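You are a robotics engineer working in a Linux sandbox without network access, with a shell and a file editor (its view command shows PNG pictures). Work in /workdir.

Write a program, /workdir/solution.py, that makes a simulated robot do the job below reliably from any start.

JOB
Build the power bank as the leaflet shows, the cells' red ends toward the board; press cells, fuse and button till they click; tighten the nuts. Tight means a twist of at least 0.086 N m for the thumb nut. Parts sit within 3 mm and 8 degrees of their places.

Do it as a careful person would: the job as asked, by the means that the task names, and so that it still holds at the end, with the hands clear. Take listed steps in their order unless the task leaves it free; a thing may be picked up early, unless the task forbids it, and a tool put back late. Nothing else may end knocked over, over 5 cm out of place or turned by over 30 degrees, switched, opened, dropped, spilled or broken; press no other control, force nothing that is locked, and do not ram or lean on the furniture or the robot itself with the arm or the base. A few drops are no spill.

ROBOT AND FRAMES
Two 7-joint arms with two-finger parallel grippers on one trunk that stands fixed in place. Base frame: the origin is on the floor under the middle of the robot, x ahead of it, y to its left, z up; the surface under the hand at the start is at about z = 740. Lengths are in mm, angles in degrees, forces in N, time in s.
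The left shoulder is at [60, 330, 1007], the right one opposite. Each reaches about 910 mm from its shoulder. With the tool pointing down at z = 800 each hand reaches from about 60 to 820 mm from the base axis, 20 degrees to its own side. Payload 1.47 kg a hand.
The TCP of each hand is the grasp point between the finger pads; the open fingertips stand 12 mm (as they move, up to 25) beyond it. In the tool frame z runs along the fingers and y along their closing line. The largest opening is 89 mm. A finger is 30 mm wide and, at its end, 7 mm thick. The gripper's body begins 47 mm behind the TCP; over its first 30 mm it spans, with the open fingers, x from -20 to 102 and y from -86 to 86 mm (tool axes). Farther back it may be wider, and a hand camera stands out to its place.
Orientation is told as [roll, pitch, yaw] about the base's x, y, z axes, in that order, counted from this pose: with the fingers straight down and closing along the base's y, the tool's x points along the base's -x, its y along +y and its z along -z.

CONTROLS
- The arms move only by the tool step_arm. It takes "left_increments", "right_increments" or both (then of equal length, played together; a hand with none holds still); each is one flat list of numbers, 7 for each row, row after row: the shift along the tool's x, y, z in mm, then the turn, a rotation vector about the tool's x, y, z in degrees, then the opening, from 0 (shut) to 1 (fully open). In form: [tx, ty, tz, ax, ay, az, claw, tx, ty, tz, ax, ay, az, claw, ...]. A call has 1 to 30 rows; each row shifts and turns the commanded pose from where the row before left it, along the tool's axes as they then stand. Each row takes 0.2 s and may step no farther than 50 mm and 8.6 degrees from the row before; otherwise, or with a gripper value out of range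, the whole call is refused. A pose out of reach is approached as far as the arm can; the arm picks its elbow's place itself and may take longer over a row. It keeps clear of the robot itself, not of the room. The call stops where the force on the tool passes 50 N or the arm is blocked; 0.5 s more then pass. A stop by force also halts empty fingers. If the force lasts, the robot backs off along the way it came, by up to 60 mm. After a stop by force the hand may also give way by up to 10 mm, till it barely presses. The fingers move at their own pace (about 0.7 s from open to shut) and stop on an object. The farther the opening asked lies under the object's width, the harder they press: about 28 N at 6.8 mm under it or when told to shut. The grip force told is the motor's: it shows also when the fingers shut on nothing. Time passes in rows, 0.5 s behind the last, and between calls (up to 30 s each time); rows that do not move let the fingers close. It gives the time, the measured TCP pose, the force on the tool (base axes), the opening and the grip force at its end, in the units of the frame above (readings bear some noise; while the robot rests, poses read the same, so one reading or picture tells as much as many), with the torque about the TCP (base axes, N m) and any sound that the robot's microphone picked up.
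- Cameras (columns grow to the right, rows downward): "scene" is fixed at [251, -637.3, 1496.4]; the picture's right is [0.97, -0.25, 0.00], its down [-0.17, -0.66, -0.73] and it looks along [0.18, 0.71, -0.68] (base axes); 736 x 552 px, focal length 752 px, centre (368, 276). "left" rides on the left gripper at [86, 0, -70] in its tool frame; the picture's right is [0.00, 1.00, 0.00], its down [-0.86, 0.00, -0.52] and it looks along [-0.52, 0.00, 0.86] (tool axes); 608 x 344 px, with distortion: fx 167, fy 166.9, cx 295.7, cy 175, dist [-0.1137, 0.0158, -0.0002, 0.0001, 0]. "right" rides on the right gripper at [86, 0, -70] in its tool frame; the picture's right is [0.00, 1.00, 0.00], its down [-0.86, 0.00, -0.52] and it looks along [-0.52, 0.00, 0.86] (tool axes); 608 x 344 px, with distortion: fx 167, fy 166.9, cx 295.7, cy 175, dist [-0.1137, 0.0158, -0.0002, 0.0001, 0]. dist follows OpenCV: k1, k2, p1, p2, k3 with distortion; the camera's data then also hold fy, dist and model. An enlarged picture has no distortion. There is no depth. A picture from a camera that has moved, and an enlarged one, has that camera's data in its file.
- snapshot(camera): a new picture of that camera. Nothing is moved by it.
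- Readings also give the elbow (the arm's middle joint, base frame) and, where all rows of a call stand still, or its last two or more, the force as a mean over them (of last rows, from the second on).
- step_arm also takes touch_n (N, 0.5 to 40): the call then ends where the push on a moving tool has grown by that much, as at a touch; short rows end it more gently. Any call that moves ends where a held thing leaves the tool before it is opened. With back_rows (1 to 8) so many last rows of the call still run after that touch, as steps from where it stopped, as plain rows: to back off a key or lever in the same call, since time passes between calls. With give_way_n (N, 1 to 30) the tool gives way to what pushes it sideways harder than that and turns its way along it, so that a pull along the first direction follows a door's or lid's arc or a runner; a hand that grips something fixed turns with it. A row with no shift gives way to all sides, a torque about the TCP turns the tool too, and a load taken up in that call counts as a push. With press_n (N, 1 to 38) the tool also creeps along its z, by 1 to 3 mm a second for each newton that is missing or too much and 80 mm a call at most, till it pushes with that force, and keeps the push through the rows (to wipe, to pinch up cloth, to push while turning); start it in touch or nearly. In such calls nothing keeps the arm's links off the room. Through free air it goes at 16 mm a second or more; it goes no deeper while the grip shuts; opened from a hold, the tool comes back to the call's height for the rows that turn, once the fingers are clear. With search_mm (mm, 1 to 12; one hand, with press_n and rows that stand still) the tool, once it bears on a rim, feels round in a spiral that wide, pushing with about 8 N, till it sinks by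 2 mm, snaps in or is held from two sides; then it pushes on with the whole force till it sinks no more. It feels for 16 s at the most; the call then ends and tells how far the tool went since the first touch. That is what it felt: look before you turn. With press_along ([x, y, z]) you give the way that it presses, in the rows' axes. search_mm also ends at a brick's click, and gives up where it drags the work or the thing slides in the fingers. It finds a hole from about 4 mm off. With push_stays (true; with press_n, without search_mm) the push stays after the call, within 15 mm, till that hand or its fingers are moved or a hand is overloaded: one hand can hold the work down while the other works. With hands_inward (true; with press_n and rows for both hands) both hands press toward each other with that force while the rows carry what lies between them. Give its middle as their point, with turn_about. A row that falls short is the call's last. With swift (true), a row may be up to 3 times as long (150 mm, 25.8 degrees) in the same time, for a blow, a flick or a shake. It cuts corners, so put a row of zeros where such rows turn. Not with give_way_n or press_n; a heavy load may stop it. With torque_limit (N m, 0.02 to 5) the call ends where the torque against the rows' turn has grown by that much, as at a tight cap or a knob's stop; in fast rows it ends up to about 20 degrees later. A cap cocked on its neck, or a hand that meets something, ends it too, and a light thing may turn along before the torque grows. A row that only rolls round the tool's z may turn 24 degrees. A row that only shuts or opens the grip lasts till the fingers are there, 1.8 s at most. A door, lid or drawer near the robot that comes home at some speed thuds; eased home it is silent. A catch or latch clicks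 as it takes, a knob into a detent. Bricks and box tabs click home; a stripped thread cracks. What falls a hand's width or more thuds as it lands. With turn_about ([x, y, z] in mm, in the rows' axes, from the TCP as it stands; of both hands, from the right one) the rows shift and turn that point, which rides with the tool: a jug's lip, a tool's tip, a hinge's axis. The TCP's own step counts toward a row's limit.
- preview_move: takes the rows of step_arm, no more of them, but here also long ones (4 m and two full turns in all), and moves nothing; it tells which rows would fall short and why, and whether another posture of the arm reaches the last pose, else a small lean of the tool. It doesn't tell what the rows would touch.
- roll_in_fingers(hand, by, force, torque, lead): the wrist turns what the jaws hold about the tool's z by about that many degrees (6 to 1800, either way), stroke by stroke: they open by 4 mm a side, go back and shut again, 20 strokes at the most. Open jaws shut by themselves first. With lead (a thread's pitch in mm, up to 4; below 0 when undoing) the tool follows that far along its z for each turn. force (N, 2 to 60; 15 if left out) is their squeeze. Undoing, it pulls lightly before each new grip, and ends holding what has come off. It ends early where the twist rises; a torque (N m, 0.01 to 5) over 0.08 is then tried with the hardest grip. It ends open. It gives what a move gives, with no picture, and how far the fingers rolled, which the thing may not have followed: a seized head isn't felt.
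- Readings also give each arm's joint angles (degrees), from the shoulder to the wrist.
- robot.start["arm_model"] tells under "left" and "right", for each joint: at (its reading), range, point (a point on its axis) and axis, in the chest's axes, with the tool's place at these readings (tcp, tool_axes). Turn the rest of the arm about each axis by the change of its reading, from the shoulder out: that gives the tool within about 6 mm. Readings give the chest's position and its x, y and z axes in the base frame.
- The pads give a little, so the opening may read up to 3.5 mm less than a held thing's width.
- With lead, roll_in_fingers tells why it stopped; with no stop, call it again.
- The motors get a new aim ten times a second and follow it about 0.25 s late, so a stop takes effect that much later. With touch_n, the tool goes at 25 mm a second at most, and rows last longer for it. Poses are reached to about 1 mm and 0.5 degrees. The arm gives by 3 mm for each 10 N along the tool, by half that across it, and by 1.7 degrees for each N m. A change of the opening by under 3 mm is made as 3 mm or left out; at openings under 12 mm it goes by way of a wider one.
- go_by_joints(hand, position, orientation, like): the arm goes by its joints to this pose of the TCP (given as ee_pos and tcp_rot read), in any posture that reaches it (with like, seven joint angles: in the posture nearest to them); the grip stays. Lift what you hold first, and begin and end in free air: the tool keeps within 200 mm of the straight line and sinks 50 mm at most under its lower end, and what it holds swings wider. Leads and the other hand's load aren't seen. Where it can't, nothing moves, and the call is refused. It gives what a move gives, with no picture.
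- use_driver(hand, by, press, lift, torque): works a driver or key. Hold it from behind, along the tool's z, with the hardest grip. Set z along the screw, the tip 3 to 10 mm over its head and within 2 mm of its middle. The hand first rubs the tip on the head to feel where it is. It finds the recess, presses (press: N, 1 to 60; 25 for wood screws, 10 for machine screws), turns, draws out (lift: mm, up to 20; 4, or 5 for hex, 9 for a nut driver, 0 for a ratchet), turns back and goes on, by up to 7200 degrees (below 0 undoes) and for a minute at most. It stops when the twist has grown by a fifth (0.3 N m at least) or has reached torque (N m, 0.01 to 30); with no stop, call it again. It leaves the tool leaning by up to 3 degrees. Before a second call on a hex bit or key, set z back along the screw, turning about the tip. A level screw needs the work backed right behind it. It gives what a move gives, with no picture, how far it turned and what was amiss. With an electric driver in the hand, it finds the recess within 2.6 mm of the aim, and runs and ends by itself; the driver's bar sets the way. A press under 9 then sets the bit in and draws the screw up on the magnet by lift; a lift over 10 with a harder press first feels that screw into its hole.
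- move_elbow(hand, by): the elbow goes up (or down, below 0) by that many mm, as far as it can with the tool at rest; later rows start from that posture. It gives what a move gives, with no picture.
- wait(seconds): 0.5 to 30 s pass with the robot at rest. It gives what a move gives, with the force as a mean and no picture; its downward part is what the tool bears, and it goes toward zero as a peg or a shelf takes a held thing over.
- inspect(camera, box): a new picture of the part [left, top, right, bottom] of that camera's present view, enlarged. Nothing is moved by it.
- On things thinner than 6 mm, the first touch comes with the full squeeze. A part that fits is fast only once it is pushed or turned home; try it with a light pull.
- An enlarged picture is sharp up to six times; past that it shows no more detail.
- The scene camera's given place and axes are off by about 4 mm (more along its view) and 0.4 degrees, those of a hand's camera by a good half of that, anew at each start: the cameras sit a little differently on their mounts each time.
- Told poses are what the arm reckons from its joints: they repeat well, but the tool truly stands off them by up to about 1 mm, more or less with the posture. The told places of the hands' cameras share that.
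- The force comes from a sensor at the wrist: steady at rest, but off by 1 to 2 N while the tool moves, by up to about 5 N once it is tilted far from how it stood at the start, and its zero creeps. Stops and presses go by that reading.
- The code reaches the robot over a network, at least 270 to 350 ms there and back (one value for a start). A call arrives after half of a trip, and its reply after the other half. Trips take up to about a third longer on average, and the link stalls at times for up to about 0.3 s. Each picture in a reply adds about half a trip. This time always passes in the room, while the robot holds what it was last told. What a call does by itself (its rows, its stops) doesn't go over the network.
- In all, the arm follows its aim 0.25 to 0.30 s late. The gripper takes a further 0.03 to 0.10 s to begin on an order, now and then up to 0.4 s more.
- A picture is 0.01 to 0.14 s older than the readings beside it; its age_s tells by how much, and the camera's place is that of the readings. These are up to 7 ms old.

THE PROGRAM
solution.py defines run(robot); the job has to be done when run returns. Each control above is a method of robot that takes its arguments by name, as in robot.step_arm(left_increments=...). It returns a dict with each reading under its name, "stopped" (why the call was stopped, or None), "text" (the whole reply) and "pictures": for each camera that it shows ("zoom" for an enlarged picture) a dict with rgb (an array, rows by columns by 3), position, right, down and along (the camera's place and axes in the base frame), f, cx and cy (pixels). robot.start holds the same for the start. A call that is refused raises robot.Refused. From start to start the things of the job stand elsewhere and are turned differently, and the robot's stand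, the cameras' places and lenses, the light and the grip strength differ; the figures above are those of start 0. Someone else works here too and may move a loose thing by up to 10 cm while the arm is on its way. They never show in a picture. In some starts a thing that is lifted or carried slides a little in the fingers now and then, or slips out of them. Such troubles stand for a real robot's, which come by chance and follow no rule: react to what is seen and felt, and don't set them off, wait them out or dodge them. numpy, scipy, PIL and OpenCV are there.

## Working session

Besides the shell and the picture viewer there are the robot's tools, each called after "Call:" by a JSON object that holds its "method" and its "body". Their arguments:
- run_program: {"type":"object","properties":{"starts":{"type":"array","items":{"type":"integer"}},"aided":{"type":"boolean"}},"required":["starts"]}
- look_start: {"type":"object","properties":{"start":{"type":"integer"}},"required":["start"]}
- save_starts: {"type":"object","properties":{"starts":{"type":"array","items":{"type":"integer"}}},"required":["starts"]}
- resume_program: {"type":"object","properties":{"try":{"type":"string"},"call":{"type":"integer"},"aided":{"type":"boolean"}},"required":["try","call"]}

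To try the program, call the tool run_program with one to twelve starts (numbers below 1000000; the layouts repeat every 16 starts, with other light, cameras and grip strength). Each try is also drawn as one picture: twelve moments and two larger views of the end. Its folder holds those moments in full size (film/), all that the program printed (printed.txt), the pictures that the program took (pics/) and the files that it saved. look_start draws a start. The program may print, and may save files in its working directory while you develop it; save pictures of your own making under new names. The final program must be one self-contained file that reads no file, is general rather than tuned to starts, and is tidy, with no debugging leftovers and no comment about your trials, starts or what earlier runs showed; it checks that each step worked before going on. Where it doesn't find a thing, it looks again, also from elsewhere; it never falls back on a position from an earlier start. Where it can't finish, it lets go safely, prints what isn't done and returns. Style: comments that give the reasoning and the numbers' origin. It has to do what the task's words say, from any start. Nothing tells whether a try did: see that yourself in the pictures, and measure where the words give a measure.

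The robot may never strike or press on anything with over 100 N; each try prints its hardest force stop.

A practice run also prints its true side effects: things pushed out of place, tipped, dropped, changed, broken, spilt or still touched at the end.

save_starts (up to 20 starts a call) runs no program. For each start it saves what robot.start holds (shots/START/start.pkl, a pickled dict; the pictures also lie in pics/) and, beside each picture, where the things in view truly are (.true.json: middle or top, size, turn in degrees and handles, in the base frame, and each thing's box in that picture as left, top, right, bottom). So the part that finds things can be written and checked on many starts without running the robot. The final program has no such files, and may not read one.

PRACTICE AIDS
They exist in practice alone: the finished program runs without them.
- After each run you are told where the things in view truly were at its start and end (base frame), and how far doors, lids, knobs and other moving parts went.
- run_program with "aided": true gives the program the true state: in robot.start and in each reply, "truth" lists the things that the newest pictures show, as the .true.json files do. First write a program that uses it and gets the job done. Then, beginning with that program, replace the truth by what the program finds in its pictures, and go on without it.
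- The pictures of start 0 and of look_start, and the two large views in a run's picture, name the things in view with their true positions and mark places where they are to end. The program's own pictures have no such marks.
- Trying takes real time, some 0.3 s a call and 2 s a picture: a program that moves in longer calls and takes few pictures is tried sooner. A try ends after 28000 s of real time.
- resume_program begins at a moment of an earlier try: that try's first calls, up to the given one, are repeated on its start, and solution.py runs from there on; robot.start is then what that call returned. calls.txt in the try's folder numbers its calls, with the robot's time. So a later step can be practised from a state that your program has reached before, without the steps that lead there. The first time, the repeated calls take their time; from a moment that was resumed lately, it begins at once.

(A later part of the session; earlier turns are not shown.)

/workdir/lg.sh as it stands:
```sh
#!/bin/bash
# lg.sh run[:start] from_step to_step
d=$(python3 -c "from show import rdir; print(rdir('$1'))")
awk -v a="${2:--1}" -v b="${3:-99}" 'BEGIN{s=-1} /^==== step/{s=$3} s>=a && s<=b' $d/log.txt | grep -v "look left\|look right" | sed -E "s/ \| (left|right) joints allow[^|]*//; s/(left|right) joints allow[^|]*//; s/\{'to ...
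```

```bash
cd /workdir && W=260 ./lg.sh 20:7 3 3 | head -42; W=200 ./lg.sh 20:0 1 2 | grep -v "spot\|last word" | head -60
```

```text
==== step 3 cell call 88 t197.5 cpu 49
#89 t202.2 l 6  [407.4 148.7 854.4] [-0.3 0.2 150.1] F [-0.1 -0.2 0.0] w 88.7 J3 14 J7 -3 
#91 t204.4 l 4  [482.2 105.1 855.6] [-0.3 0.1 150.1] F [-0.1 -0.2 -0.4] w 88.7 J3 14 J7 1 
  @ spot cell [481.79 103.08 748.61   0.02   0.01 -96.44] 0.55 [d022]
  @ spot cell [481.79 103.08 748.61   0.02   0.01 -96.44] 0.55 [d023]
  @ plan left seat 0.91 27.3 [481.12  97.11 772.45] 83.56 
#93 t209.9 l 10  [480.6 97.1 824.2] [0.2 0.1 83.7] F [0.0 0.1 0.0] w 27.6 J3 21 J7 -62 
  @ measure [481.62 103.08 748.71  -0.06  -0.05 -96.5 ] 0.54 [d024]
  @ last word [481.61 103.07 748.71  -0.06  -0.05 -96.5 ] 
  @ plan left seat 0.91 27.3 [480.94  97.14 772.55] 83.5 
#95 t212.5 l 1  [481.1 96.8 820.0] [0.2 0.0 83.7] F [-0.1 0.0 -0.3] w 27.6 J3 21 J7 -62 
#96 t216.1 l 13 T3 [481.1 96.8 775.7] [0.2 0.1 83.7] F [0.3 0.3 0.5] w 27.6 J3 19 J7 -59 | stopped in row 13 (left hand): TOUCH
  @ SETBACK the fingers met something on the way down 
#97 t217.3 l 2  [479.9 96.8 824.1] [0.0 0.1 83.6] F [0.0 0.4 -0.3] w 27.6 J3 21 J7 -62 
#98 t220.3 l 10  [408.1 147.2 855.1] [-0.2 0.3 149.5] F [0.0 0.2 -0.5] w 88.7 J3 19 J7 -4 
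#100 t222.4 l 4  [482.3 103.1 854.3] [-0.2 -0.3 149.9] F [0.0 0.0 0.2] w 88.7 J3 19 J7 2 
  @ spot cell [481.97 103.03 748.9   -0.05  -0.05 -96.45] 0.59 [d025]
  @ spot cell [481.97 103.03 748.9   -0.05  -0.05 -96.45] 0.59 [d026]
  @ plan left seat 1.05 23.9 [481.98 103.05 772.74] 83.55 
#102 t228.0 l 10  [481.3 103.3 824.4] [-0.2 0.2 83.3] F [-0.3 0.2 -0.3] w 23.6 J3 25 J7 -62 
  @ measure [481.62 103.   748.9   -0.13  -0.11 -96.54] 0.51 [d027]
  @ last word [481.61 103.   748.9   -0.13  -0.12 -96.53] 
  @ plan left seat 1.01 23.9 [481.62 103.06 772.74] 83.47 
#104 t230.5 l 1  [481.6 103.3 820.5] [-0.2 0.2 83.4] F [-0.4 0.0 0.0] w 23.6 J3 25 J7 -61 
#105 t234.0 l 13 T3 [481.1 102.8 772.2] [-0.2 0.2 83.4] F [0.0 0.0 -0.1] w 23.6 J3 22 J7 -58 
#106 t235.2 l 1  [481.2 102.8 772.6] [0.2 0.0 83.4] F [0.0 0.5 0.4] w 18.3 J3 22 J7 -58 
#107 t236.9 l 4  [482.1 103.9 833.6] [0.2 0.0 83.5] F [0.0 0.0 -0.6] w 18.3 J3 25 J7 -62 
#108 t238.7 l 5  [548.1 -5.5 832.8] [0.1 0.3 90.2] F [0.1 0.1 -0.9] w 18.3 J3 23 J7 -46 
  @ in hand [  -0.24   -0.     23.7  -180.      0.      0.25] [  0.65  -0.04  23.84 180.    -0.01  -0.11] 0.73 [d028]
  @ sight [558.39   5.87 739.34  -0.02   0.04   0.15] 0.71 [0.03 0.07 0.1 ] [d029]
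#110 t240.9 l 1  [547.8 -3.7 828.6] [0.2 0.2 90.2] F [0.0 0.3 -0.7] w 18.3 J3 22 J7 -46 
#111 t244.8 l 15 T3 [546.8 -4.7 802.1] [-0.1 -0.2 90.2] F [0.2 0.1 -0.5] w 18.0 J3 21 J7 -45 
  @ lowered 0.02 [  0.41   0.52 -19.36] 
#112 t246.0 l 1  [546.7 -4.7 802.0] [-0.1 -0.1 90.2] F [0.1 0.4 0.0] w 23.2 J3 21 J7 -45 
#113 t247.2 l 1  [547.1 -4.5 815.1] [-0.1 -0.2 90.2] F [-0.1 -0.3 -0.2] w 23.2 J3 22 J7 -45 
#114 t248.4 l 1  [547.4 -5.0 815.6] [-0.1 -0.1 90.2] F [-0.2 -0.1 -0.2] w 0.0 J3 22 J7 -45 
#115 t249.4 l 1  [547.4 -4.9 813.3] [-0.1 -0.2 90.2] F [-0.2 0.4 0.2] w 0.0 J3 22 J7 -45 
#116 t252.3 l 10 T3 [547.6 -5.0 792.2] [0.1 0.3 90.3] F [0.4 0.2 0.4] w 0.0 J3 21 J7 -45 
#117 t253.6 l 2 {'press_n': 14} [548.2 -5.2 791.7] [-0.1 0.3 90.3] F [-4.4 3.5 14.5] w 0.0 J3 21 J7 -45 
#118 t254.9 l 2 {'press_n': 22} [548.2 -5.4 791.5] [-0.1 0.2 90.3] F [-7.8 6.6 22.1] w 0.0 J3 21 J7 -45 | heard: snap
#119 t256.1 l 2  [547.3 -4.0 811.2] [0.0 0.1 90.3] F [-0.5 0.7 -0.2] w 0.0 J3 22 J7 -45 
  @ SETBACK the left arm fell short 
==== step 1 contact plate call 52 t127.3 cpu 38
#53 t132.2 l 16  [298.7 499.2 1001.3] [-0.1 -0.1 -144.6] F [0.6 0.3 0.2] w 88.4 J3 -21 J7 14 
#54 t136.7 r 18  [229.1 60.8 854.4] [0.1 0.1 -119.7] F [-0.5 0.0 0.5] w 88.7 J3 -5 J7 6 
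#56 t138.9 r 4  [274.0 135.8 855.0] [0.1 0.1 -119.8] F [-0.1 -0.1 0.1] w 88.7 J3 -4 J7 4 
  @ plan right seat 0.2 12.5 [277.24 134.88 785.34] 179.97 
#58 t145.0 r 9  [276.7 134.7 824.2] [0.2 -0.1 179.8] F [-0.5 0.1 0.0] w 12.9 J3 -14 J7 60 
  @ measure [277.17 134.75 754.98  -0.03   0.09  -0.09] 0.62 [d010]
  @ plan right seat 0.2 12.5 [277.22 134.75 785.15] 179.91 
#60 t147.5 r 1  [276.7 134.8 820.4] [0.1 -0.1 179.9] F [-0.2 0.0 0.3] w 12.9 J3 -13 J7 60 
#61 t150.6 r 11 T3 [277.2 134.4 785.0] [0.1 -0.1 179.9] F [-0.3 0.3 0.3] w 12.9 J3 -12 J7 59 
#62 t151.8 r 1  [277.3 134.7 785.9] [-0.4 0.0 179.9] F [-0.1 0.3 1.8] w 2.7 J3 -12 J7 59 
#63 t153.1 r 3  [277.3 134.3 843.0] [-0.2 0.0 179.9] F [0.1 -0.2 -0.2] w 0.0 J3 -13 J7 61 | stopped in row 3 (right hand): the held thing left the tool; the commanded pose is now the measured one
  @ SETBACK it slipped out of the fingers 
#64 t155.8 r 9  [234.4 59.8 855.5] [-0.1 0.2 -119.8] F [-0.2 0.1 0.1] w 88.7 J3 -6 J7 5 
#66 t157.9 r 4  [277.2 134.6 854.7] [-0.1 0.1 -119.8] F [-0.1 0.3 0.3] w 88.7 J3 -6 J7 3 
  @ plan right seat 0.18 12.5 [277.06 130.04 785.2 ] -179.95 
#68 t164.3 r 10  [277.4 125.1 824.4] [-6.7 0.3 179.9] F [-0.2 0.2 0.2] w 12.2 J3 -14 J7 55 
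  @ measure [277.35 133.5  755.16   6.15   0.06  -0.14] 0.86 [d013]
  @ plan right seat 0.18 12.5 [277.44 130.27 785.15] 179.85 
#70 t166.6 r 1  [277.9 126.7 820.2] [-6.2 0.2 180.0] F [-0.1 0.2 -0.1] w 12.2 J3 -14 J7 55 
#71 t169.6 r 11 T3 [277.0 129.7 784.5] [-6.2 -0.3 179.9] F [-0.1 0.2 0.6] w 12.2 J3 -12 J7 53 
#72 t170.8 r 1  [277.3 130.5 784.9] [-6.4 -0.3 180.0] F [0.0 1.7 0.3] w 3.1 J3 -12 J7 53 
#73 t172.3 r 3  [277.6 123.4 841.9] [-6.2 -0.3 179.9] F [0.0 -0.4 0.0] w 2.7 J3 -14 J7 56 
#74 t174.1 r 5  [406.7 78.9 842.0] [-0.1 -0.2 179.6] F [-0.2 0.4 0.1] w 2.7 J3 -20 J7 43 
  @ in hand [  0.27   0.    29.89 180.     0.    -0.4 ] [   0.29   -0.18   30.96 -179.99   -0.02    0.36] 0.69 [d014]
  @ sight [407.41  54.95 739.71  -0.03   0.01  -0.05] 0.7 [0.03 0.02 0.05] [d015]
#76 t176.2 r 1  [407.1 79.2 838.9] [-0.1 -0.3 179.7] F [0.0 0.0 0.1] w 2.7 J3 -20 J7 43 
#77 t180.9 r 18 T3 [407.5 79.0 792.0] [0.0 -0.3 -179.8] F [0.1 0.3 0.8] w 2.7 J3 -18 J7 41 | stopped in row 18 (right hand): TOUCH
  @ lowered -1.06 [ 0.24 -0.    1.06] 
#78 t182.2 r 1  [407.5 78.9 792.0] [0.0 -0.3 -179.8] F [0.0 0.2 0.5] w 12.9 J3 -18 J7 41 
#79 t183.4 r 2  [406.8 79.0 825.2] [0.3 -0.3 -179.8] F [-0.1 -0.2 -0.6] w 12.9 J3 -19 J7 42 
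#80 t184.6 r 2  [407.9 79.2 839.5] [0.1 0.2 -179.9] F [-0.1 0.0 0.3] w 88.7 J3 -19 J7 43 
  @ sight [406.88  54.82 739.56  -0.04  -0.02   0.07] 0.73 [0.03 0.02 0.06] [d016]
  @ check [ 0.26  0.07 -0.09 -0.01  0.03  0.06] 0.91 0.76 [d017]
==== step 2 contact plate call 81 t184.6 cpu 48
#82 t188.2 r 9  [230.3 19.7 854.9] [0.2 -0.1 -120.1] F [-0.3 0.1 0.3] w 88.7 J3 -8 J7 5 
#84 t190.3 r 4  [273.4 94.2 854.5] [0.2 -0.2 -120.2] F [-0.3 -0.2 0.3] w 88.7 J3 -8 J7 2 
  @ plan right seat 0.25 12.5 [277.01  94.6  787.84] 179.97 
#86 t196.4 r 9  [277.1 94.9 824.8] [0.0 -0.2 -179.9] F [0.0 0.0 0.1] w 12.2 J3 -16 J7 58 
  @ measure [277.6   95.13 755.58  -0.03  -0.04  -0.05] 0.15 [d020]
  @ SETBACK it is no longer where it was 
#88 t200.4 r 9  [233.9 20.5 854.6] [-0.2 0.2 -119.8] F [0.1 0.3 0.3] w 88.7 J3 -12 J7 4 
#90 t202.4 r 4  [277.1 94.3 855.2] [-0.2 0.1 -119.8] F [-0.2 0.1 0.3] w 88.7 J3 -12 J7 0 
  @ plan right seat 0.25 12.5 [277.17  94.66 787.89] 179.99 
#92 t208.6 r 9  [277.8 94.3 824.6] [0.1 0.0 180.0] F [-0.1 -0.2 0.6] w 12.9 J3 -20 J7 58 
  @ measure [277.39  94.88 755.07   0.    -0.    -0.04] 0.63 [d023]
  @ plan right seat 0.25 12.5 [277.46  94.9  788.23] 179.92 
#94 t211.0 r 1  [276.4 94.7 820.4] [0.1 0.0 -180.0] F [-0.2 0.1 0.5] w 12.9 J3 -20 J7 58 
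#95 t213.8 r 10 T3 [277.7 95.5 788.4] [0.0 0.1 179.5] F [-0.6 0.1 0.1] w 12.9 J3 -19 J7 56 
#96 t215.3 r 1  [278.0 95.0 788.2] [0.1 0.0 179.5] F [-0.4 -0.2 0.2] w 2.7 J3 -19 J7 56 
#97 t216.7 r 3  [278.0 94.2 844.9] [0.1 0.0 179.5] F [-0.4 -0.2 -0.1] w 2.7 J3 -20 J7 59 
#98 t218.6 r 5  [407.0 149.7 845.2] [-0.3 0.1 -179.9] F [-0.3 -0.1 -0.1] w 2.7 J3 -20 J7 46 
  @ in hand [  -0.54    0.     33.13 -180.      0.      0.01] [ -0.62  -0.13  34.38 179.99   0.02  -0.  ] 0.67 [d024]
  @ sight [406.68  54.73 739.73  -0.05  -0.01   0.03] 0.78 [0.05 0.02 0.08] [d025]
#100 t220.4 r 1  [406.8 148.6 841.2] [0.2 0.0 -179.9] F [-0.5 0.2 0.2] w 2.7 J3 -20 J7 46 
#101 t224.7 r 17 T3 [407.4 148.5 801.9] [0.2 -0.1 -179.9] F [-0.3 0.3 0.4] w 2.7 J3 -19 J7 45 
  @ lowered 0.23 [ 0.17  0.2  -5.47] 
#102 t225.9 r 1  [407.5 148.5 802.0] [0.2 0.0 -179.9] F [-0.2 0.3 0.4] w 12.9 J3 -19 J7 45 
#103 t227.0 r 1  [406.7 148.3 824.2] [0.2 -0.1 -179.9] F [-0.3 -0.1 0.2] w 12.9 J3 -19 J7 46 
#104 t228.8 r 2  [406.4 148.7 839.6] [-0.4 0.1 -179.9] F [-0.2 -0.1 0.1] w 88.4 J3 -20 J7 46 
```

```bash
cd /workdir && wc -l sol/*.py && cat sol/01_head.py sol/02_models.py
```

```text
  106 sol/01_head.py
  163 sol/02_models.py
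  354 sol/03_vision.py
  185 sol/04_arm.py
  271 sol/05_kit.py
   92 sol/06_bench.py
  524 sol/07_job.py
 1695 total
"""Build the power bank of the leaflet with two arms and their hand cameras.

Loose parts are found by colour in a top-down map, then measured by fitting a
small solid model to their edges in two close pictures. Before a part goes in,
one picture from just above measures both the case (it has play in its jig) and
the part in the fingers. Every step is felt and looked at afterwards, and a part
that was moved, has slid or has fallen is found and taken again.

Lengths are in mm, angles in degrees, forces in N. A pose is a 4 x 4 matrix.
"""
from copy import copy
from dataclasses import dataclass, field, replace
from functools import cache

import cv2
import numpy as np
from scipy.spatial.transform import Rotation

TABLE_Z = 740.0  # from the task; refined by touch before anything is gripped
X, Y, UP = np.eye(3)


class Setback(Exception):
    """A step did not work out; the part is to be looked for and taken again."""


class Dropped(Setback):
    """The part left the fingers at this place."""

    def __init__(self, place):
        super().__init__("it slipped out of the fingers")
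        self.place = place


class Stuck(Exception):
    """The job cannot be carried on."""


# ---------------------------------------------------------------- geometry

def pose(position=(0, 0, 0), axes=np.eye(3)):
    T = np.eye(4)
    T[:3, :3], T[:3, 3] = axes, position
    return T


def turn(x=0.0, y=0.0, z=0.0):
    """The rotation with this rotation vector."""
    return Rotation.from_rotvec([x, y, z], degrees=True).as_matrix()


def rotation_vector(axes):
    return Rotation.from_matrix(axes).as_rotvec(degrees=True)


def at(x=0.0, y=0.0, z=0.0, yaw=0.0):
    return pose((x, y, z), turn(z=yaw))


def inverse(T):
    return pose(-T[:3, :3].T @ T[:3, 3], T[:3, :3].T)


def carry(T, points):
    return np.asarray(points, float) @ T[:3, :3].T + T[:3, 3]


def unit(v):
    v = np.asarray(v, float)
    return v / (np.linalg.norm(v, axis=-1, keepdims=True) + 1e-12)


def bearing(v):
    return np.degrees(np.arctan2(v[1], v[0]))


def wrap(angle):
    return (angle + 180) % 360 - 180


def span(a, b):
    """Distance in the plane of the table."""
    return float(np.hypot(a[0] - b[0], a[1] - b[1]))


def frame(x, z):
    x, z = unit(x), unit(z)
    return np.stack([x, np.cross(z, x), z], 1)


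DOWN = np.diag([-1.0, 1.0, -1.0])  # the tool's axes at roll, pitch and yaw 0


def tool_at(x, y, z, yaw):
    return pose((x, y, z), turn(z=yaw) @ DOWN)


def tool_yaw(T):
    return bearing(-T[:2, 0])


def nudged(T, step, axes=np.eye(3)):
    """T shifted by step[:3] and turned about its own origin by step[3:], along the given axes."""
    return pose(T[:3, 3] + axes @ step[:3], turn(*(axes @ step[3:])) @ T[:3, :3])


# ---------------------------------------------------------------- solid models

LYING_X = turn(y=90)  # takes a prism's own z axis to x
LYING_Y = turn(x=90)  # takes it to -y, and the prism's y to z


@dataclass
class Prism:
    """A convex outline drawn out along z. With bottom == top it is a mark on a face."""
    outline: np.ndarray
    bottom: float
    top: float
    tint: str = None
    axes: np.ndarray = field(default_factory=lambda: np.eye(3))
    rounding: tuple = (0, 0)  # radii of the bottom and top edges

    def corners(self, z):
        return np.column_stack([self.outline, np.full(len(self.outline), z)]) @ self.axes.T

    def normals(self):
        """Outward normals of the sides, the bottom and the top."""
        edge = np.roll(self.outline, -1, 0) - self.outline
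        sides = unit(np.column_stack([edge[:, 1], -edge[:, 0], np.zeros(len(edge))]))
        return np.vstack([sides, -UP, UP]) @ self.axes.T


def box(x, y, z, tint=None, rounding=0):
    (x0, x1), (y0, y1) = sorted(x), sorted(y)
    return Prism(np.array([[x0, y0], [x1, y0], [x1, y1], [x0, y1]], float), *z, tint, rounding=(rounding, rounding))


def rod(x, y, diameter, z, tint=None, axes=np.eye(3), rounding=(0, 0)):
    angles = np.arange(28) * 2 * np.pi / 28
    outline = np.column_stack([np.cos(angles), np.sin(angles)]) * diameter / 2 + [x, y]
    return Prism(outline, *z, tint, axes, rounding)


def about(middle, size):
    return middle - size / 2, middle + size / 2


class Model:
    """Prisms, with points sampled along their edges (those above z = lowest) for fitting to pictures."""

    def __init__(self, prisms, spacing=1.0, lowest=-np.inf):
        self.solids = [p for p in prisms if p.top > p.bottom]
        self.corners = np.vstack([p.corners(z) for p in self.solids for z in (p.bottom, p.top)])
        self.planes = np.vstack([p.normals() for p in self.solids])
        self.offsets = np.concatenate([
            (p.normals() @ np.vstack([p.corners(p.bottom), p.corners(p.top)]).T).max(1) for p in self.solids])
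        self.first_plane = np.cumsum([0] + [len(p.outline) + 2 for p in self.solids[:-1]])
        samples = []
        for prism in prisms:
            for start, end, face_a, face_b, smooth, radius in self.edges(prism):
                count = max(1, round(np.linalg.norm(end - start) / spacing))
                for t in (np.arange(count) + 0.5) / count:
                    samples.append((start + t * (end - start), unit(end - start), face_a, face_b, smooth, radius,
                                    TINTS.index(prism.tint) if prism.tint else -1))
        (self.points, self.tangents, self.face_a, self.face_b,
         self.smooth, self.radii, self.tints) = map(np.array, zip(*(s for s in samples if s[0][2] > lowest)))

    @staticmethod
    def edges(prism):
        low, high, normals = prism.corners(prism.bottom), prism.corners(prism.top), prism.normals()
        count = len(low)
        for i in range(count):
            j = (i + 1) % count
            if prism.top == prism.bottom:
                yield high[i], high[j], normals[-1], normals[-1], False, 0
            else:
                yield low[i], low[j], normals[i], normals[-2], False, prism.rounding[0]
                yield high[i], high[j], normals[i], normals[-1], False, prism.rounding[1]
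                yield low[j], high[j], normals[i], normals[j], count > 8, min(prism.rounding) * (count <= 8)

    def contains(self, points):
        return (np.maximum.reduceat(points @ self.planes.T - self.offsets, self.first_plane, 1) < 0).any(1)

    def hides(self, points, eye):
        """Which points lie behind or within a solid, seen from the eye (both in the model's frame)."""
        depth = points @ self.planes.T - self.offsets + 0.1  # the margin keeps a solid from hiding its own edges
        rate = (eye - points) @ self.planes.T
        cross = -depth / np.where(np.abs(rate) < 1e-9, 1e-9, rate)
        enter = np.maximum.reduceat(np.where(rate <= -1e-9, cross, 0), self.first_plane, 1)
        leave = np.minimum.reduceat(np.where(rate > -1e-9, cross, 1), self.first_plane, 1)
        return (np.maximum(enter, 0) < leave).any(1)


# The kit's measures, taken from enlarged pictures of its parts. The case's frame
# stands on the table under its middle, with the board's end toward -y.
TINTS = ["table", "wood", "grey", "black", "green", "blue", "clear", "red", "orange", "brass"]
JIG_TOP, FLOOR, RIB_TOP, RIM, STUD_TOP = 7.0, 10.4, 19.2, 37.0, 49.0
CELL_D = 18.3
CELL_TOP = FLOOR + CELL_D
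BOARD_Y, BOARD_Z = -74.5, 14.3
PLATE_Y = (-45.7, 24.2, 94.05)
BAY_X, BAY_Y = (-11.1, 11.1), (-10.75, 59.1)
STUDS = ((-19.5, -104.05), (19.5, 104.05), (19.5, -104.05), (-19.5, 104.05))  # crosswise, as nuts are tightened


def case_prisms():
    prisms = [box((-25, 25), (-109, 109), (JIG_TOP, FLOOR))]
    a, b, c = PLATE_Y  # the ribs leave 4 mm slots for the plates
    ribs = ((a - 4.8, a - 2), (a + 2, b - 2), (b + 2, c - 2), (c + 2, c + 4.8))
    prisms += [box((-1.4, 1.4), y, (FLOOR, RIB_TOP)) for y in ribs]
    for side in (-1, 1):
        prisms += [box((25.05 * side, 28 * side), (-112, 112), (JIG_TOP, RIM)),
                   box((-25, 25), (109.1 * side, 112 * side), (JIG_TOP, RIM))]
        prisms += [box((20.8 * side, 25.05 * side), y, (FLOOR, RIB_TOP)) for y in ribs]
        prisms += [box((14.1 * side, 25.05 * side), (99.1 * end, 109.1 * end), (FLOOR, RIM)) for end in (-1, 1)]
        for y, shift in ((y, shift) for y in BAY_Y for shift in (-8.75, 8.75)):  # the clamps' guides
            prisms.append(box((22.1 * side, 25.05 * side), about(y + shift, 2.3), (RIB_TOP, 36)))
        for y in BAY_Y:  # the plus and minus signs
            prisms += [box(about(11.1 * side, 8.6), about(y - 23.4, 1.9), (FLOOR, FLOOR)),
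                       box(about(11.1 * side, 1.9), about(y - 23.4, 8.6), (FLOOR, FLOOR)),
                       box(about(11.1 * side, 1.9), about(y + 23.15, 7.8), (FLOOR, FLOOR))]
    prisms += [rod(x, y, 4, (RIM, STUD_TOP - 0.8)) for x, y in STUDS]
    for x, y in ((0, -91), (16, -58), (-16, -58)):  # the board's pegs
        prisms += [rod(x, y, 8, (FLOOR, BOARD_Z)), rod(x, y, 4, (BOARD_Z, 19.2))]
    return prisms


CASE = Model(case_prisms(), 1.5)

# Each part's frame is at its middle, with z up as it sits in the power bank.
PLATE_PRISMS = [box((-24.5, 24.5), (-1.55, 1.55), (-12, 12), "green"),
                *(rod(x, -2.4, 10, (1.55, 1.55), axes=turn(z=face) @ LYING_Y) for x in BAY_X for face in (0, 180))]
PLATE, SLOTTED_PLATE = Model(PLATE_PRISMS), Model(PLATE_PRISMS, lowest=-1)  # a slot hides the lower half
CELL = Model([rod(0, 0, CELL_D, (-32.3, 24), "blue", LYING_X),  # a small nub at the red end makes up the 65 mm
              rod(0, 0, CELL_D, (24, 31), "red", LYING_X)])
CLAMP = Model([box((-24.5, 24.5), (-7, 7), (-2.3, 2.3), "black"), box((-23.7, 23.7), (-6.2, 6.2), (-3.7, 3.7))])
BOARD = Model([  # its frame is at the middle of the card
    box((-22.5, 22.5), (-23.4, 23.4), (-1, 1), "green"),
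    box((-8, 8), (-8, 8), (1, 13), rounding=1.6),                    # the switch
    rod(0, 0, 3.9, (13, 17.2), rounding=(0, 0.8)),                   # its stem
    box((-9.85, 11.85), (12.2, 21.95), (1, 8.8)),                    # the fuse's holder
    box(about(0.95, 15), about(17.1, 2.7), (8.8, 8.8)),              # its slot
    box(about(-0.8, 8.1), (-23.35, -16.5), (1, 4.1), rounding=1),    # the socket
    *(box(about(x, a), about(y, b), (1, 2))                          # the chips
      for x, y, a, b in ((14, -14.5, 8, 8.7), (-15.5, -0.5, 8.8, 8.9), (15.6, 11.5, 5.7, 6.9))),
    *(rod(x, y, 5, (1, 1)) for x, y in ((16.5, 0), (-16.5, 16), (-16.5, -16)))])
CAP = Model([rod(0, 0, 13, (-8, 8), "red", rounding=(0, 1.26))], 0.7)
FUSE = Model([box((-9.5, 9.5), (-2.6, 2.6), (-5.5, 5.5), "orange", 1.1),  # its frame is at the middle of the body
              *(box((1.75 * side, 7.05 * side), (-0.87, 0.87), (-11, -5.5)) for side in (-1, 1))], 0.7)
COVER = Model([box((-112, 112), (-28, 28), (-2.5, 2.5), "clear"), rod(-BOARD_Y, 0, 16, (2.5, 2.5))], 2.0)
NUT = Model([rod(0, 0, 15.8, (-3.7, 5.5), "brass"), rod(0, 0, 11, (-5.5, -3.7)), rod(0, 0, 4.65, (5.5, 5.5))], 0.7)


def fingertip(opening):
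    """How far the fingertips stand beyond the TCP: they swing back as the fingers open."""
    return float(np.interp(opening, [0, 13, 26, 44, 56, 67, 89], [24.5, 25.2, 25.3, 23.7, 22.0, 19.5, 12.4]))


def fingers(opening):
    """The fingers in the tool's frame, a little oversize, as things that hide others."""
    tip, inner = fingertip(opening), opening / 2
    prisms = []
    for side in (-1, 1):
        prisms += [box((-16, 16), (side * inner, side * (inner + 9)), (tip - 20, tip + 0.5)),
                   box((-17, 17), (side * inner, side * (inner + 16)), (tip - 45, tip - 17)),
                   box((-17, 17), (side * inner, side * (inner + 40)), (-60, tip - 38))]
    return Model(prisms, 100)
```

```bash
cd /workdir && cat sol/03_vision.py
```

```text
# ---------------------------------------------------------------- pictures

def sample(image, uv):
    """The image's values at these pixel positions (columns, rows); zero outside of it."""
    flat = np.ascontiguousarray(uv, np.float32).reshape(-1, 2)
    count = len(flat)
    grid = np.vstack([flat, np.zeros((-count % 1024 or 1024, 2), np.float32)]).reshape(-1, 1024, 2)
    values = cv2.remap(image, grid, None, cv2.INTER_LINEAR)
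    return values.reshape(-1, *image.shape[2:])[:count].reshape(*uv.shape[:-1], *image.shape[2:])


def ramp(value, start, end):
    return np.clip((value - start) / (end - start), 0, 1)


def log_colours(rgb):
    """ln(red / green), ln(blue / green) and ln(green): shadow changes only the last."""
    logs = np.log(cv2.GaussianBlur(rgb.astype(np.float32), (0, 0), 0.8) + 3)
    return logs[..., 0] - logs[..., 1], logs[..., 2] - logs[..., 1], logs[..., 1]


def table_colour(views):
    """The commonest greenish colour; all others are counted from it, which undoes a camera's cast."""
    colours = np.vstack([np.dstack(log_colours(view.rgb)).reshape(-1, 3) for view in views])
    greenish = colours[(colours[:, 0] < -0.03) & (colours[:, 1] < -0.03)]
    if len(greenish) < 0.02 * len(colours):
        raise Stuck("the table is not in view")
    middle = np.median(greenish, 0)
    return np.median(colours[np.hypot(*(colours - middle)[:, :2].T) < 0.06], 0)


def camera_pose(picture):
    u, _, vt = np.linalg.svd(np.array([picture[k] for k in ("right", "down", "along")], float).T)
    return pose(picture["position"], u @ vt)


class View:
    """An enlarged picture with its camera's corrected place, and the tool's pose beside it."""

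    def __init__(self, picture, eye, tool, opening):
        self.rgb = picture["rgb"].astype(np.float32)
        self.f, self.centre = picture["f"], np.array([picture["cx"], picture["cy"]]) - 0.5
        self.told, self.eye, self.tool = camera_pose(picture), eye, tool
        self.size = np.array(self.rgb.shape[1::-1])
        self.hiders = [(fingers(opening), tool)]
        self._tints = {}

    @property
    def camera(self):
        return self.told @ self.eye.correction

    def project(self, points):
        q = carry(inverse(self.camera), points)
        return self.centre + self.f * q[..., :2] / np.maximum(q[..., 2:], 1)

    def inside(self, uv, margin=1):
        return ((uv >= margin) & (uv <= self.size - 1 - margin)).all(-1)

    def ray(self, uv):
        return self.camera[:3, :3] @ np.append((np.asarray(uv) - self.centre) / self.f, 1)

    def pixels_per_mm(self, point):
        return self.f / carry(inverse(self.camera), point)[2]

    def slide(self, point, z):
        """The point at height z that lies on the same line of sight."""
        origin = self.camera[:3, 3]
        return origin + (point - origin) * (z - origin[2]) / (point[2] - origin[2])

    def hidden(self, points):
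        mask = np.zeros(len(points), bool)
        for model, T in self.hiders:
            back = inverse(T)
            mask |= model.hides(carry(back, points), carry(back, self.camera[:3, 3]))
        return mask

    def behind(self, things):
        """The same view, for fitting something that these (model, pose) pairs may hide."""
        view = copy(self)
        view.hiders = self.hiders + list(things)
        return view

    def tint(self, name):
        """How surely each pixel shows this material, from 0 to 1."""
        if not self._tints:
            u, v, light = (a - b for a, b in zip(log_colours(self.rgb), self.eye.table_colour))
            # Glare moves each colour along a line toward grey, so the classes are wedges that
            # open away from grey, which lies at (0.14, 0.10) counted from the table's green.
            table = ramp(np.hypot(u, v), 0.105, 0.07)
            grey = ramp(np.hypot(u - 0.14, v - 0.11), 0.115, 0.08)
            tints = {
                "table": table,
                "wood": ramp(np.hypot(u - 0.33, (v + 0.2) * 0.8), 0.17, 0.12),
                "grey": grey,
                "black": grey * ramp(light, -0.15, -0.45),
                "green": ramp(u, -0.08, -0.14) * ramp(v, 0.03, -0.02),
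                "blue": ramp(v, 0.33, 0.40) * ramp(u, 0.0, -0.15),
                "clear": ramp(v, 0.14, 0.19) * ramp(v, 0.42, 0.35) * ramp(u, 0.06, 0.0),
                "red": ramp(u, 0.4, 0.6) * ramp(v + 0.25 * (u - 0.6), -0.1, -0.02),
                "orange": ramp(u, 0.45, 0.53) * ramp(v + 0.9 * (u - 0.58), -0.06, -0.14),
                "brass": ramp(u, 0.56, 0.48) * ramp(v + 0.6 * u, -0.08, -0.17) * ramp(u, -0.05, 0.05),
            }
            self._tints.update({k: m.astype(np.float32) for k, m in tints.items()})
        return self._tints[name]


def silhouette(model, T, view):
    mask = np.zeros(view.rgb.shape[:2], np.uint8)
    for solid in model.solids:
        corners = view.project(carry(T, np.vstack([solid.corners(solid.bottom), solid.corners(solid.top)])))
        cv2.fillConvexPoly(mask, cv2.convexHull(np.clip(np.round(corners), -5000, 5000).astype(np.int32)), 1)
    return mask > 0


class Plan:
    """Views laid flat on a level plane: rows run along x, columns along y."""

    def __init__(self, views, low, high, z, step):
        self.low, self.step, self.z, self.views = np.array(low[:2], float), step, z, views
        xs, ys = (np.arange(a, b, step) for a, b in zip(low[:2], high[:2]))
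        points = np.stack(np.broadcast_arrays(xs[:, None], ys[None, :], z), -1)
        self.pixels = [v.project(points) for v in views]
        self.seen = [v.inside(uv) & ~self.covered(v, uv) for v, uv in zip(views, self.pixels)]
        # Each place is taken from the view that looks at it most nearly from above.
        distances = [np.where(seen, np.linalg.norm(points[..., :2] - v.camera[:2, 3], axis=-1), np.inf)
                     for v, seen in zip(views, self.seen)]
        self.source, self.known = np.argmin(distances, 0), np.any(self.seen, 0)
        self._layers = {}

    @staticmethod
    def covered(view, uv):
        return sample(np.any([silhouette(*hider, view) for hider in view.hiders], 0).astype(np.uint8), uv) > 0

    def each(self, name):
        return np.array([sample(v.tint(name), uv) * seen for v, uv, seen in zip(self.views, self.pixels, self.seen)])

    def layer(self, name):
        if name not in self._layers:
            self._layers[name] = np.take_along_axis(self.each(name), self.source[None], 0)[0]
        return self._layers[name]

    def place(self, row, column):
        return np.array([*(self.low + self.step * np.array([row, column])), self.z])

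    def read(self, image, points):
        return sample(image, ((points[..., :2] - self.low) / self.step)[..., ::-1])

    def stencil(self, patch, yaw, reach):
        """Weights that average over a Patch turned by yaw."""
        offsets = np.arange(-reach, reach + 1) * self.step
        x, y = np.meshgrid(offsets, offsets, indexing="ij")
        c, s = np.cos(np.radians(yaw)), np.sin(np.radians(yaw))
        along, across = c * x + s * y, c * y - s * x
        outside = np.maximum(np.abs(along) - patch.length / 2, np.abs(across) - patch.width / 2)
        if patch.round:
            outside = np.hypot(along, across) - patch.length / 2
        weights = ramp(outside, self.step / 2, -self.step / 2)
        if patch.border:
            weights = ramp(outside, patch.border + 3, patch.border + 2) * ramp(outside, patch.border - 1, patch.border)
        return (weights / weights.sum()).astype(np.float32)

    def match(self, pattern, least, apart):
        """Places where the pattern (a list of Patches) scores at least so much: (score, point, yaw), best first."""
        size = max(np.hypot(p.length / 2, p.width / 2) + p.border + 4 for p in pattern)
        yaws = [0] if all(p.round for p in pattern) else np.arange(0, 180, 15 if size < 20 else 6 if size < 60 else 3)
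        best, best_yaw = np.zeros(self.source.shape, np.float32), np.zeros(self.source.shape)
        for yaw in yaws:
            score = sum(p.weight * cv2.filter2D(self.layer(p.tint), -1, self.stencil(p, yaw, int(size / self.step)),
                                                borderType=cv2.BORDER_CONSTANT) for p in pattern)
            best_yaw[score > best] = yaw
            best = np.maximum(best, score)
        found = []
        while best.max() >= least and len(found) < 12:
            row, column = np.unravel_index(best.argmax(), best.shape)
            found.append((float(best[row, column]), self.place(row, column), best_yaw[row, column]))
            cv2.circle(best, (int(column), int(row)), int(apart / self.step), 0, -1)
        return found


@dataclass
class Patch:
    """A rectangle or disc of one material in a pattern; with a border, the band that far outside of it."""
    tint: str
    weight: float
    length: float
    width: float
    border: float = 0.0
    round: bool = False


def blot(tint, ground, length, width, round):
    """A pattern that is of this material within and of any other around, best of the ground's."""
    return [Patch(name, sign * weight, length, width, border=border, round=round)
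            for name, weight in ((tint, 1), (ground, -0.3)) for sign, border in ((1, 0), (-1, 3))]


# ---------------------------------------------------------------- fitting models to pictures

class Outline:
    """The edge points of a model that one view shows, with the edges' normals in the picture."""

    def __init__(self, model, T, view):
        eye = carry(inverse(T), view.camera[:3, 3])
        sight = unit(eye - model.points)
        facing_a, facing_b = (model.face_a * sight).sum(1), (model.face_b * sight).sum(1)
        rim = (facing_a > 0) != (facing_b > 0)
        # An edge behind a face that is seen edge-on all but merges with the edge in front of it.
        crease = (facing_a > 0.12) & (facing_b > 0.12) & ~model.smooth & (model.radii == 0)
        sideways = np.cross(model.tangents, sight)
        world = carry(T, model.points)
        index = np.flatnonzero((rim | crease) & (np.linalg.norm(sideways, axis=1) > 0.3)
                               & view.inside(view.project(world), 4))
        self.index = index = index[~model.hides(model.points[index], eye) & ~view.hidden(world[index])]
        corner, sideways = (model.face_a + model.face_b)[index], unit(sideways[index])
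        outward = sideways * np.where((sideways * corner).sum(1, keepdims=True) < 0, -1, 1)
        # A rounded edge shows its outline where the line of sight grazes it.
        self.view, self.points = view, model.points[index] + model.radii[index, None] * (outward - corner)
        self.uv = view.project(carry(T, self.points))
        self.along = unit(view.project(carry(T, self.points + 0.1 * model.tangents[index])) - self.uv)
        normal, away = self.along[:, ::-1] * [1, -1], view.project(carry(T, self.points + 0.1 * outward)) - self.uv
        self.normal = normal * np.where((normal * away).sum(1, keepdims=True) < 0, -1, 1)
        self.tints = np.where(rim[index], model.tints[index], -1)
        self.sides = np.where(rim[index], np.hstack([outward, -outward]).argmax(1), -1)  # which way the outline faces
        self.scale = view.pixels_per_mm(world[index].mean(0) if len(index) else T[:3, 3])

    def scores(self, poses, width):
        """How much contrast, and how much of the model's own colour, the edges have at each pose."""
        few = np.random.default_rng(0).permutation(len(self.points))[:300]
        normal, tints = self.normal[few], self.tints[few]
        uv = self.view.project(self.points[few] @ poses[:, :3, :3].transpose(0, 2, 1) + poses[:, None, :3, 3])
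        reach = max(1.0, width * self.scale)
        inner, outer = uv - reach * normal, uv + reach * normal
        soft = cv2.GaussianBlur(self.view.rgb, (0, 0), reach / 2)
        a, b = sample(soft, inner), sample(soft, outer)
        contrast = np.linalg.norm(a - b, axis=-1) / (np.linalg.norm(a + b, axis=-1) / 2 + 25)
        total = (contrast / (contrast + 0.12) * self.view.inside(uv, reach + 1)).sum(1)
        for tint in set(tints) - {-1}:
            layer, own = cv2.GaussianBlur(self.view.tint(TINTS[tint]), (0, 0), reach / 2), tints == tint
            total += (sample(layer, inner[:, own]) - sample(layer, outer[:, own])).sum(1)
        return total / len(few)

    def gaps(self, window):
        """For each point, how far along its normal the picture's edge lies (pixels), and how clear that edge is."""
        reach = max(1.5, window * self.scale)
        steps = np.arange(-np.ceil(reach) - 2, np.ceil(reach) + 2.1, 0.5)
        line = self.uv[:, None] + steps[:, None] * self.normal[:, None]
        profile = sum(sample(self.view.rgb, line + side * self.along[:, None]) for side in (-1.5, -0.5, 0.5, 1.5)) / 4
        slope = np.linalg.norm(profile[:, 4:] - profile[:, :-4], axis=-1)
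        slope /= np.linalg.norm(profile, axis=-1).mean(1, keepdims=True) + 25
        steps, left, middle, right = steps[3:-3], slope[:, :-2], slope[:, 1:-1], slope[:, 2:]
        clear = middle ** 2 / (middle ** 2 + 0.05 ** 2) * ((middle >= left) & (middle > right))
        rows, best = np.arange(len(slope)), (clear * np.exp(-0.5 * (steps / reach) ** 2)).argmax(1)
        left, middle, right = left[rows, best], middle[rows, best], right[rows, best]
        between = np.clip(0.25 * (left - right) / np.minimum(left - 2 * middle + right, -1e-9), -0.25, 0.25)
        return steps[best] + between, clear[rows, best]

    def weighed_gaps(self, window):
        """Gaps with weights that leave out far ones (Tukey's), per square pixel."""
        gap, clear = self.gaps(window)
        fade = np.maximum(0, 1 - (gap / max(1.2, window * self.scale)) ** 2) ** 2
        # An edge is found to about 0.3 pixels, but neighbouring points err alike: hence a whole pixel.
        return gap, clear * fade

    def across(self, T):
        return (self.view.project(carry(T, self.points)) * self.normal).sum(1)


@dataclass
class Fit:
    pose: np.ndarray
    match: float        # the share of the visible edges that lie on edges of the picture, in the worst view
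    spread: np.ndarray  # the uncertainty that is left in each of the six coordinates


def search(model, guesses, views, width):
    """The best of these poses, which must all show about the same edges as the first; and its score."""
    guesses = np.array(guesses)
    outlines = [o for o in (Outline(model, guesses[0], v) for v in views) if len(o.points) >= 8]
    if not outlines:
        return guesses[0], 0.0
    scores = np.mean([o.scores(guesses, width) for o in outlines], 0)
    return guesses[scores.argmax()], scores.max()


def around(T, reach, steps, axes=np.eye(3)):
    """Poses on a grid round T, T itself first: reach and steps are given for each of the six coordinates."""
    ranges = [np.arange(-int(r / s), int(r / s) + 1) * s if r else [0.0] for r, s in zip(reach, steps)]
    grid = np.stack(np.meshgrid(*ranges), -1).reshape(-1, 6)
    grid = grid[np.argsort(np.abs(grid).sum(1))]
    poses = np.tile(T, (len(grid), 1, 1))
    poses[:, :3, 3] += grid[:, :3] @ axes.T
    poses[:, :3, :3] = Rotation.from_rotvec(grid[:, 3:] @ axes.T, degrees=True).as_matrix() @ T[:3, :3]
    return poses


def refine(model, start, views, doubt, expected=None, axes=np.eye(3), windows=(1.2, 1.0, 0.7, 0.5, 0.4, 0.4)):
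    """Gauss-Newton fit of the edges, held to the expected pose within doubt (three shifts, three turns)."""
    T, expected = start, start if expected is None else expected
    prior = np.diag(1 / np.square(np.array(doubt, float)))
    for window in windows:
        off = np.concatenate([axes.T @ (T[:3, 3] - expected[:3, 3]),
                              axes.T @ rotation_vector(T[:3, :3] @ expected[:3, :3].T)])
        normal, target, matches = prior.copy(), -prior @ off, []
        for view in views:
            outline = Outline(model, T, view)
            if len(outline.points) < 8:
                continue
            gap, weight = outline.weighed_gaps(window)
            base = outline.across(T)
            slopes = np.column_stack([(outline.across(nudged(T, 0.01 * e, axes)) - base) / 0.01 for e in np.eye(6)])
            normal += slopes.T @ (slopes * weight[:, None])
            target += slopes.T @ (gap * weight)
            matches.append(weight.mean())
        T = nudged(T, np.linalg.solve(normal, target), axes)
    return Fit(T, min(matches, default=0.0), np.sqrt(np.diag(np.linalg.inv(normal))))


def calibrate(eye, views, case):
    """Correct a camera's place on its mount from views of the case at several yaws; gives the case's pose."""
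    # The task tells how far a mount is off. The case lies level, and its height was felt.
    prior = np.diag(1 / np.square([3, 3, 3, 0.4, 0.4, 0.4, 5, 5, 0.05, 0.05, 0.05, 3]))
    start, off = case, np.zeros(12)

    def set_to(values):
        eye.correction = pose(values[:3], turn(*values[3:6]))
        return nudged(start, values[6:])

    # Each view is first fitted alone, since the views disagree by twice the camera's error.
    alone = [find_case(case, view, 7).pose for view in views]
    marks = [Outline(CASE, T, view) for T, view in zip(alone, views)]
    for window in (None, None, 0.8, 0.5, 0.4, 0.4):
        normal, target = prior.copy(), -prior @ off
        for view, mark in zip(views, marks):
            T = set_to(off)
            outline = Outline(CASE, T, view) if window else mark
            base = outline.across(T)
            gap, weight = outline.weighed_gaps(window) if window else ((mark.uv * mark.normal).sum(1) - base, 1.0)
            slopes = np.column_stack([(outline.across(set_to(off + 0.01 * e)) - base) / 0.01 for e in np.eye(12)])
            weight = weight * np.full(len(gap), 0.05)  # the told poses, not the edges, set the accuracy here
            normal += slopes.T @ (slopes * weight[:, None])
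            target += slopes.T @ (gap * weight)
        off += np.linalg.solve(normal, target)
    return set_to(off)


def find_case(expected, view, reach=2.5):
    """The case's pose in this view, within reach of where it is expected."""
    axes, T = expected[:3, :3], expected
    if reach > 3:
        T, _ = search(CASE, around(T, (reach, reach, 3, 0, 0, 2), (1.5, 1.5, 3, 1, 1, 1), axes), [view], 1.2)
    T, _ = search(CASE, around(T, (2.5, 2.5, 1, 0, 0, 0.5), (0.6, 0.6, 1, 1, 1, 0.5), axes), [view], 0.6)
    return refine(CASE, T, [view], (3, 3, 1, 0.03, 0.03, 2), expected, axes, (1.0, 0.7, 0.5, 0.4))
```

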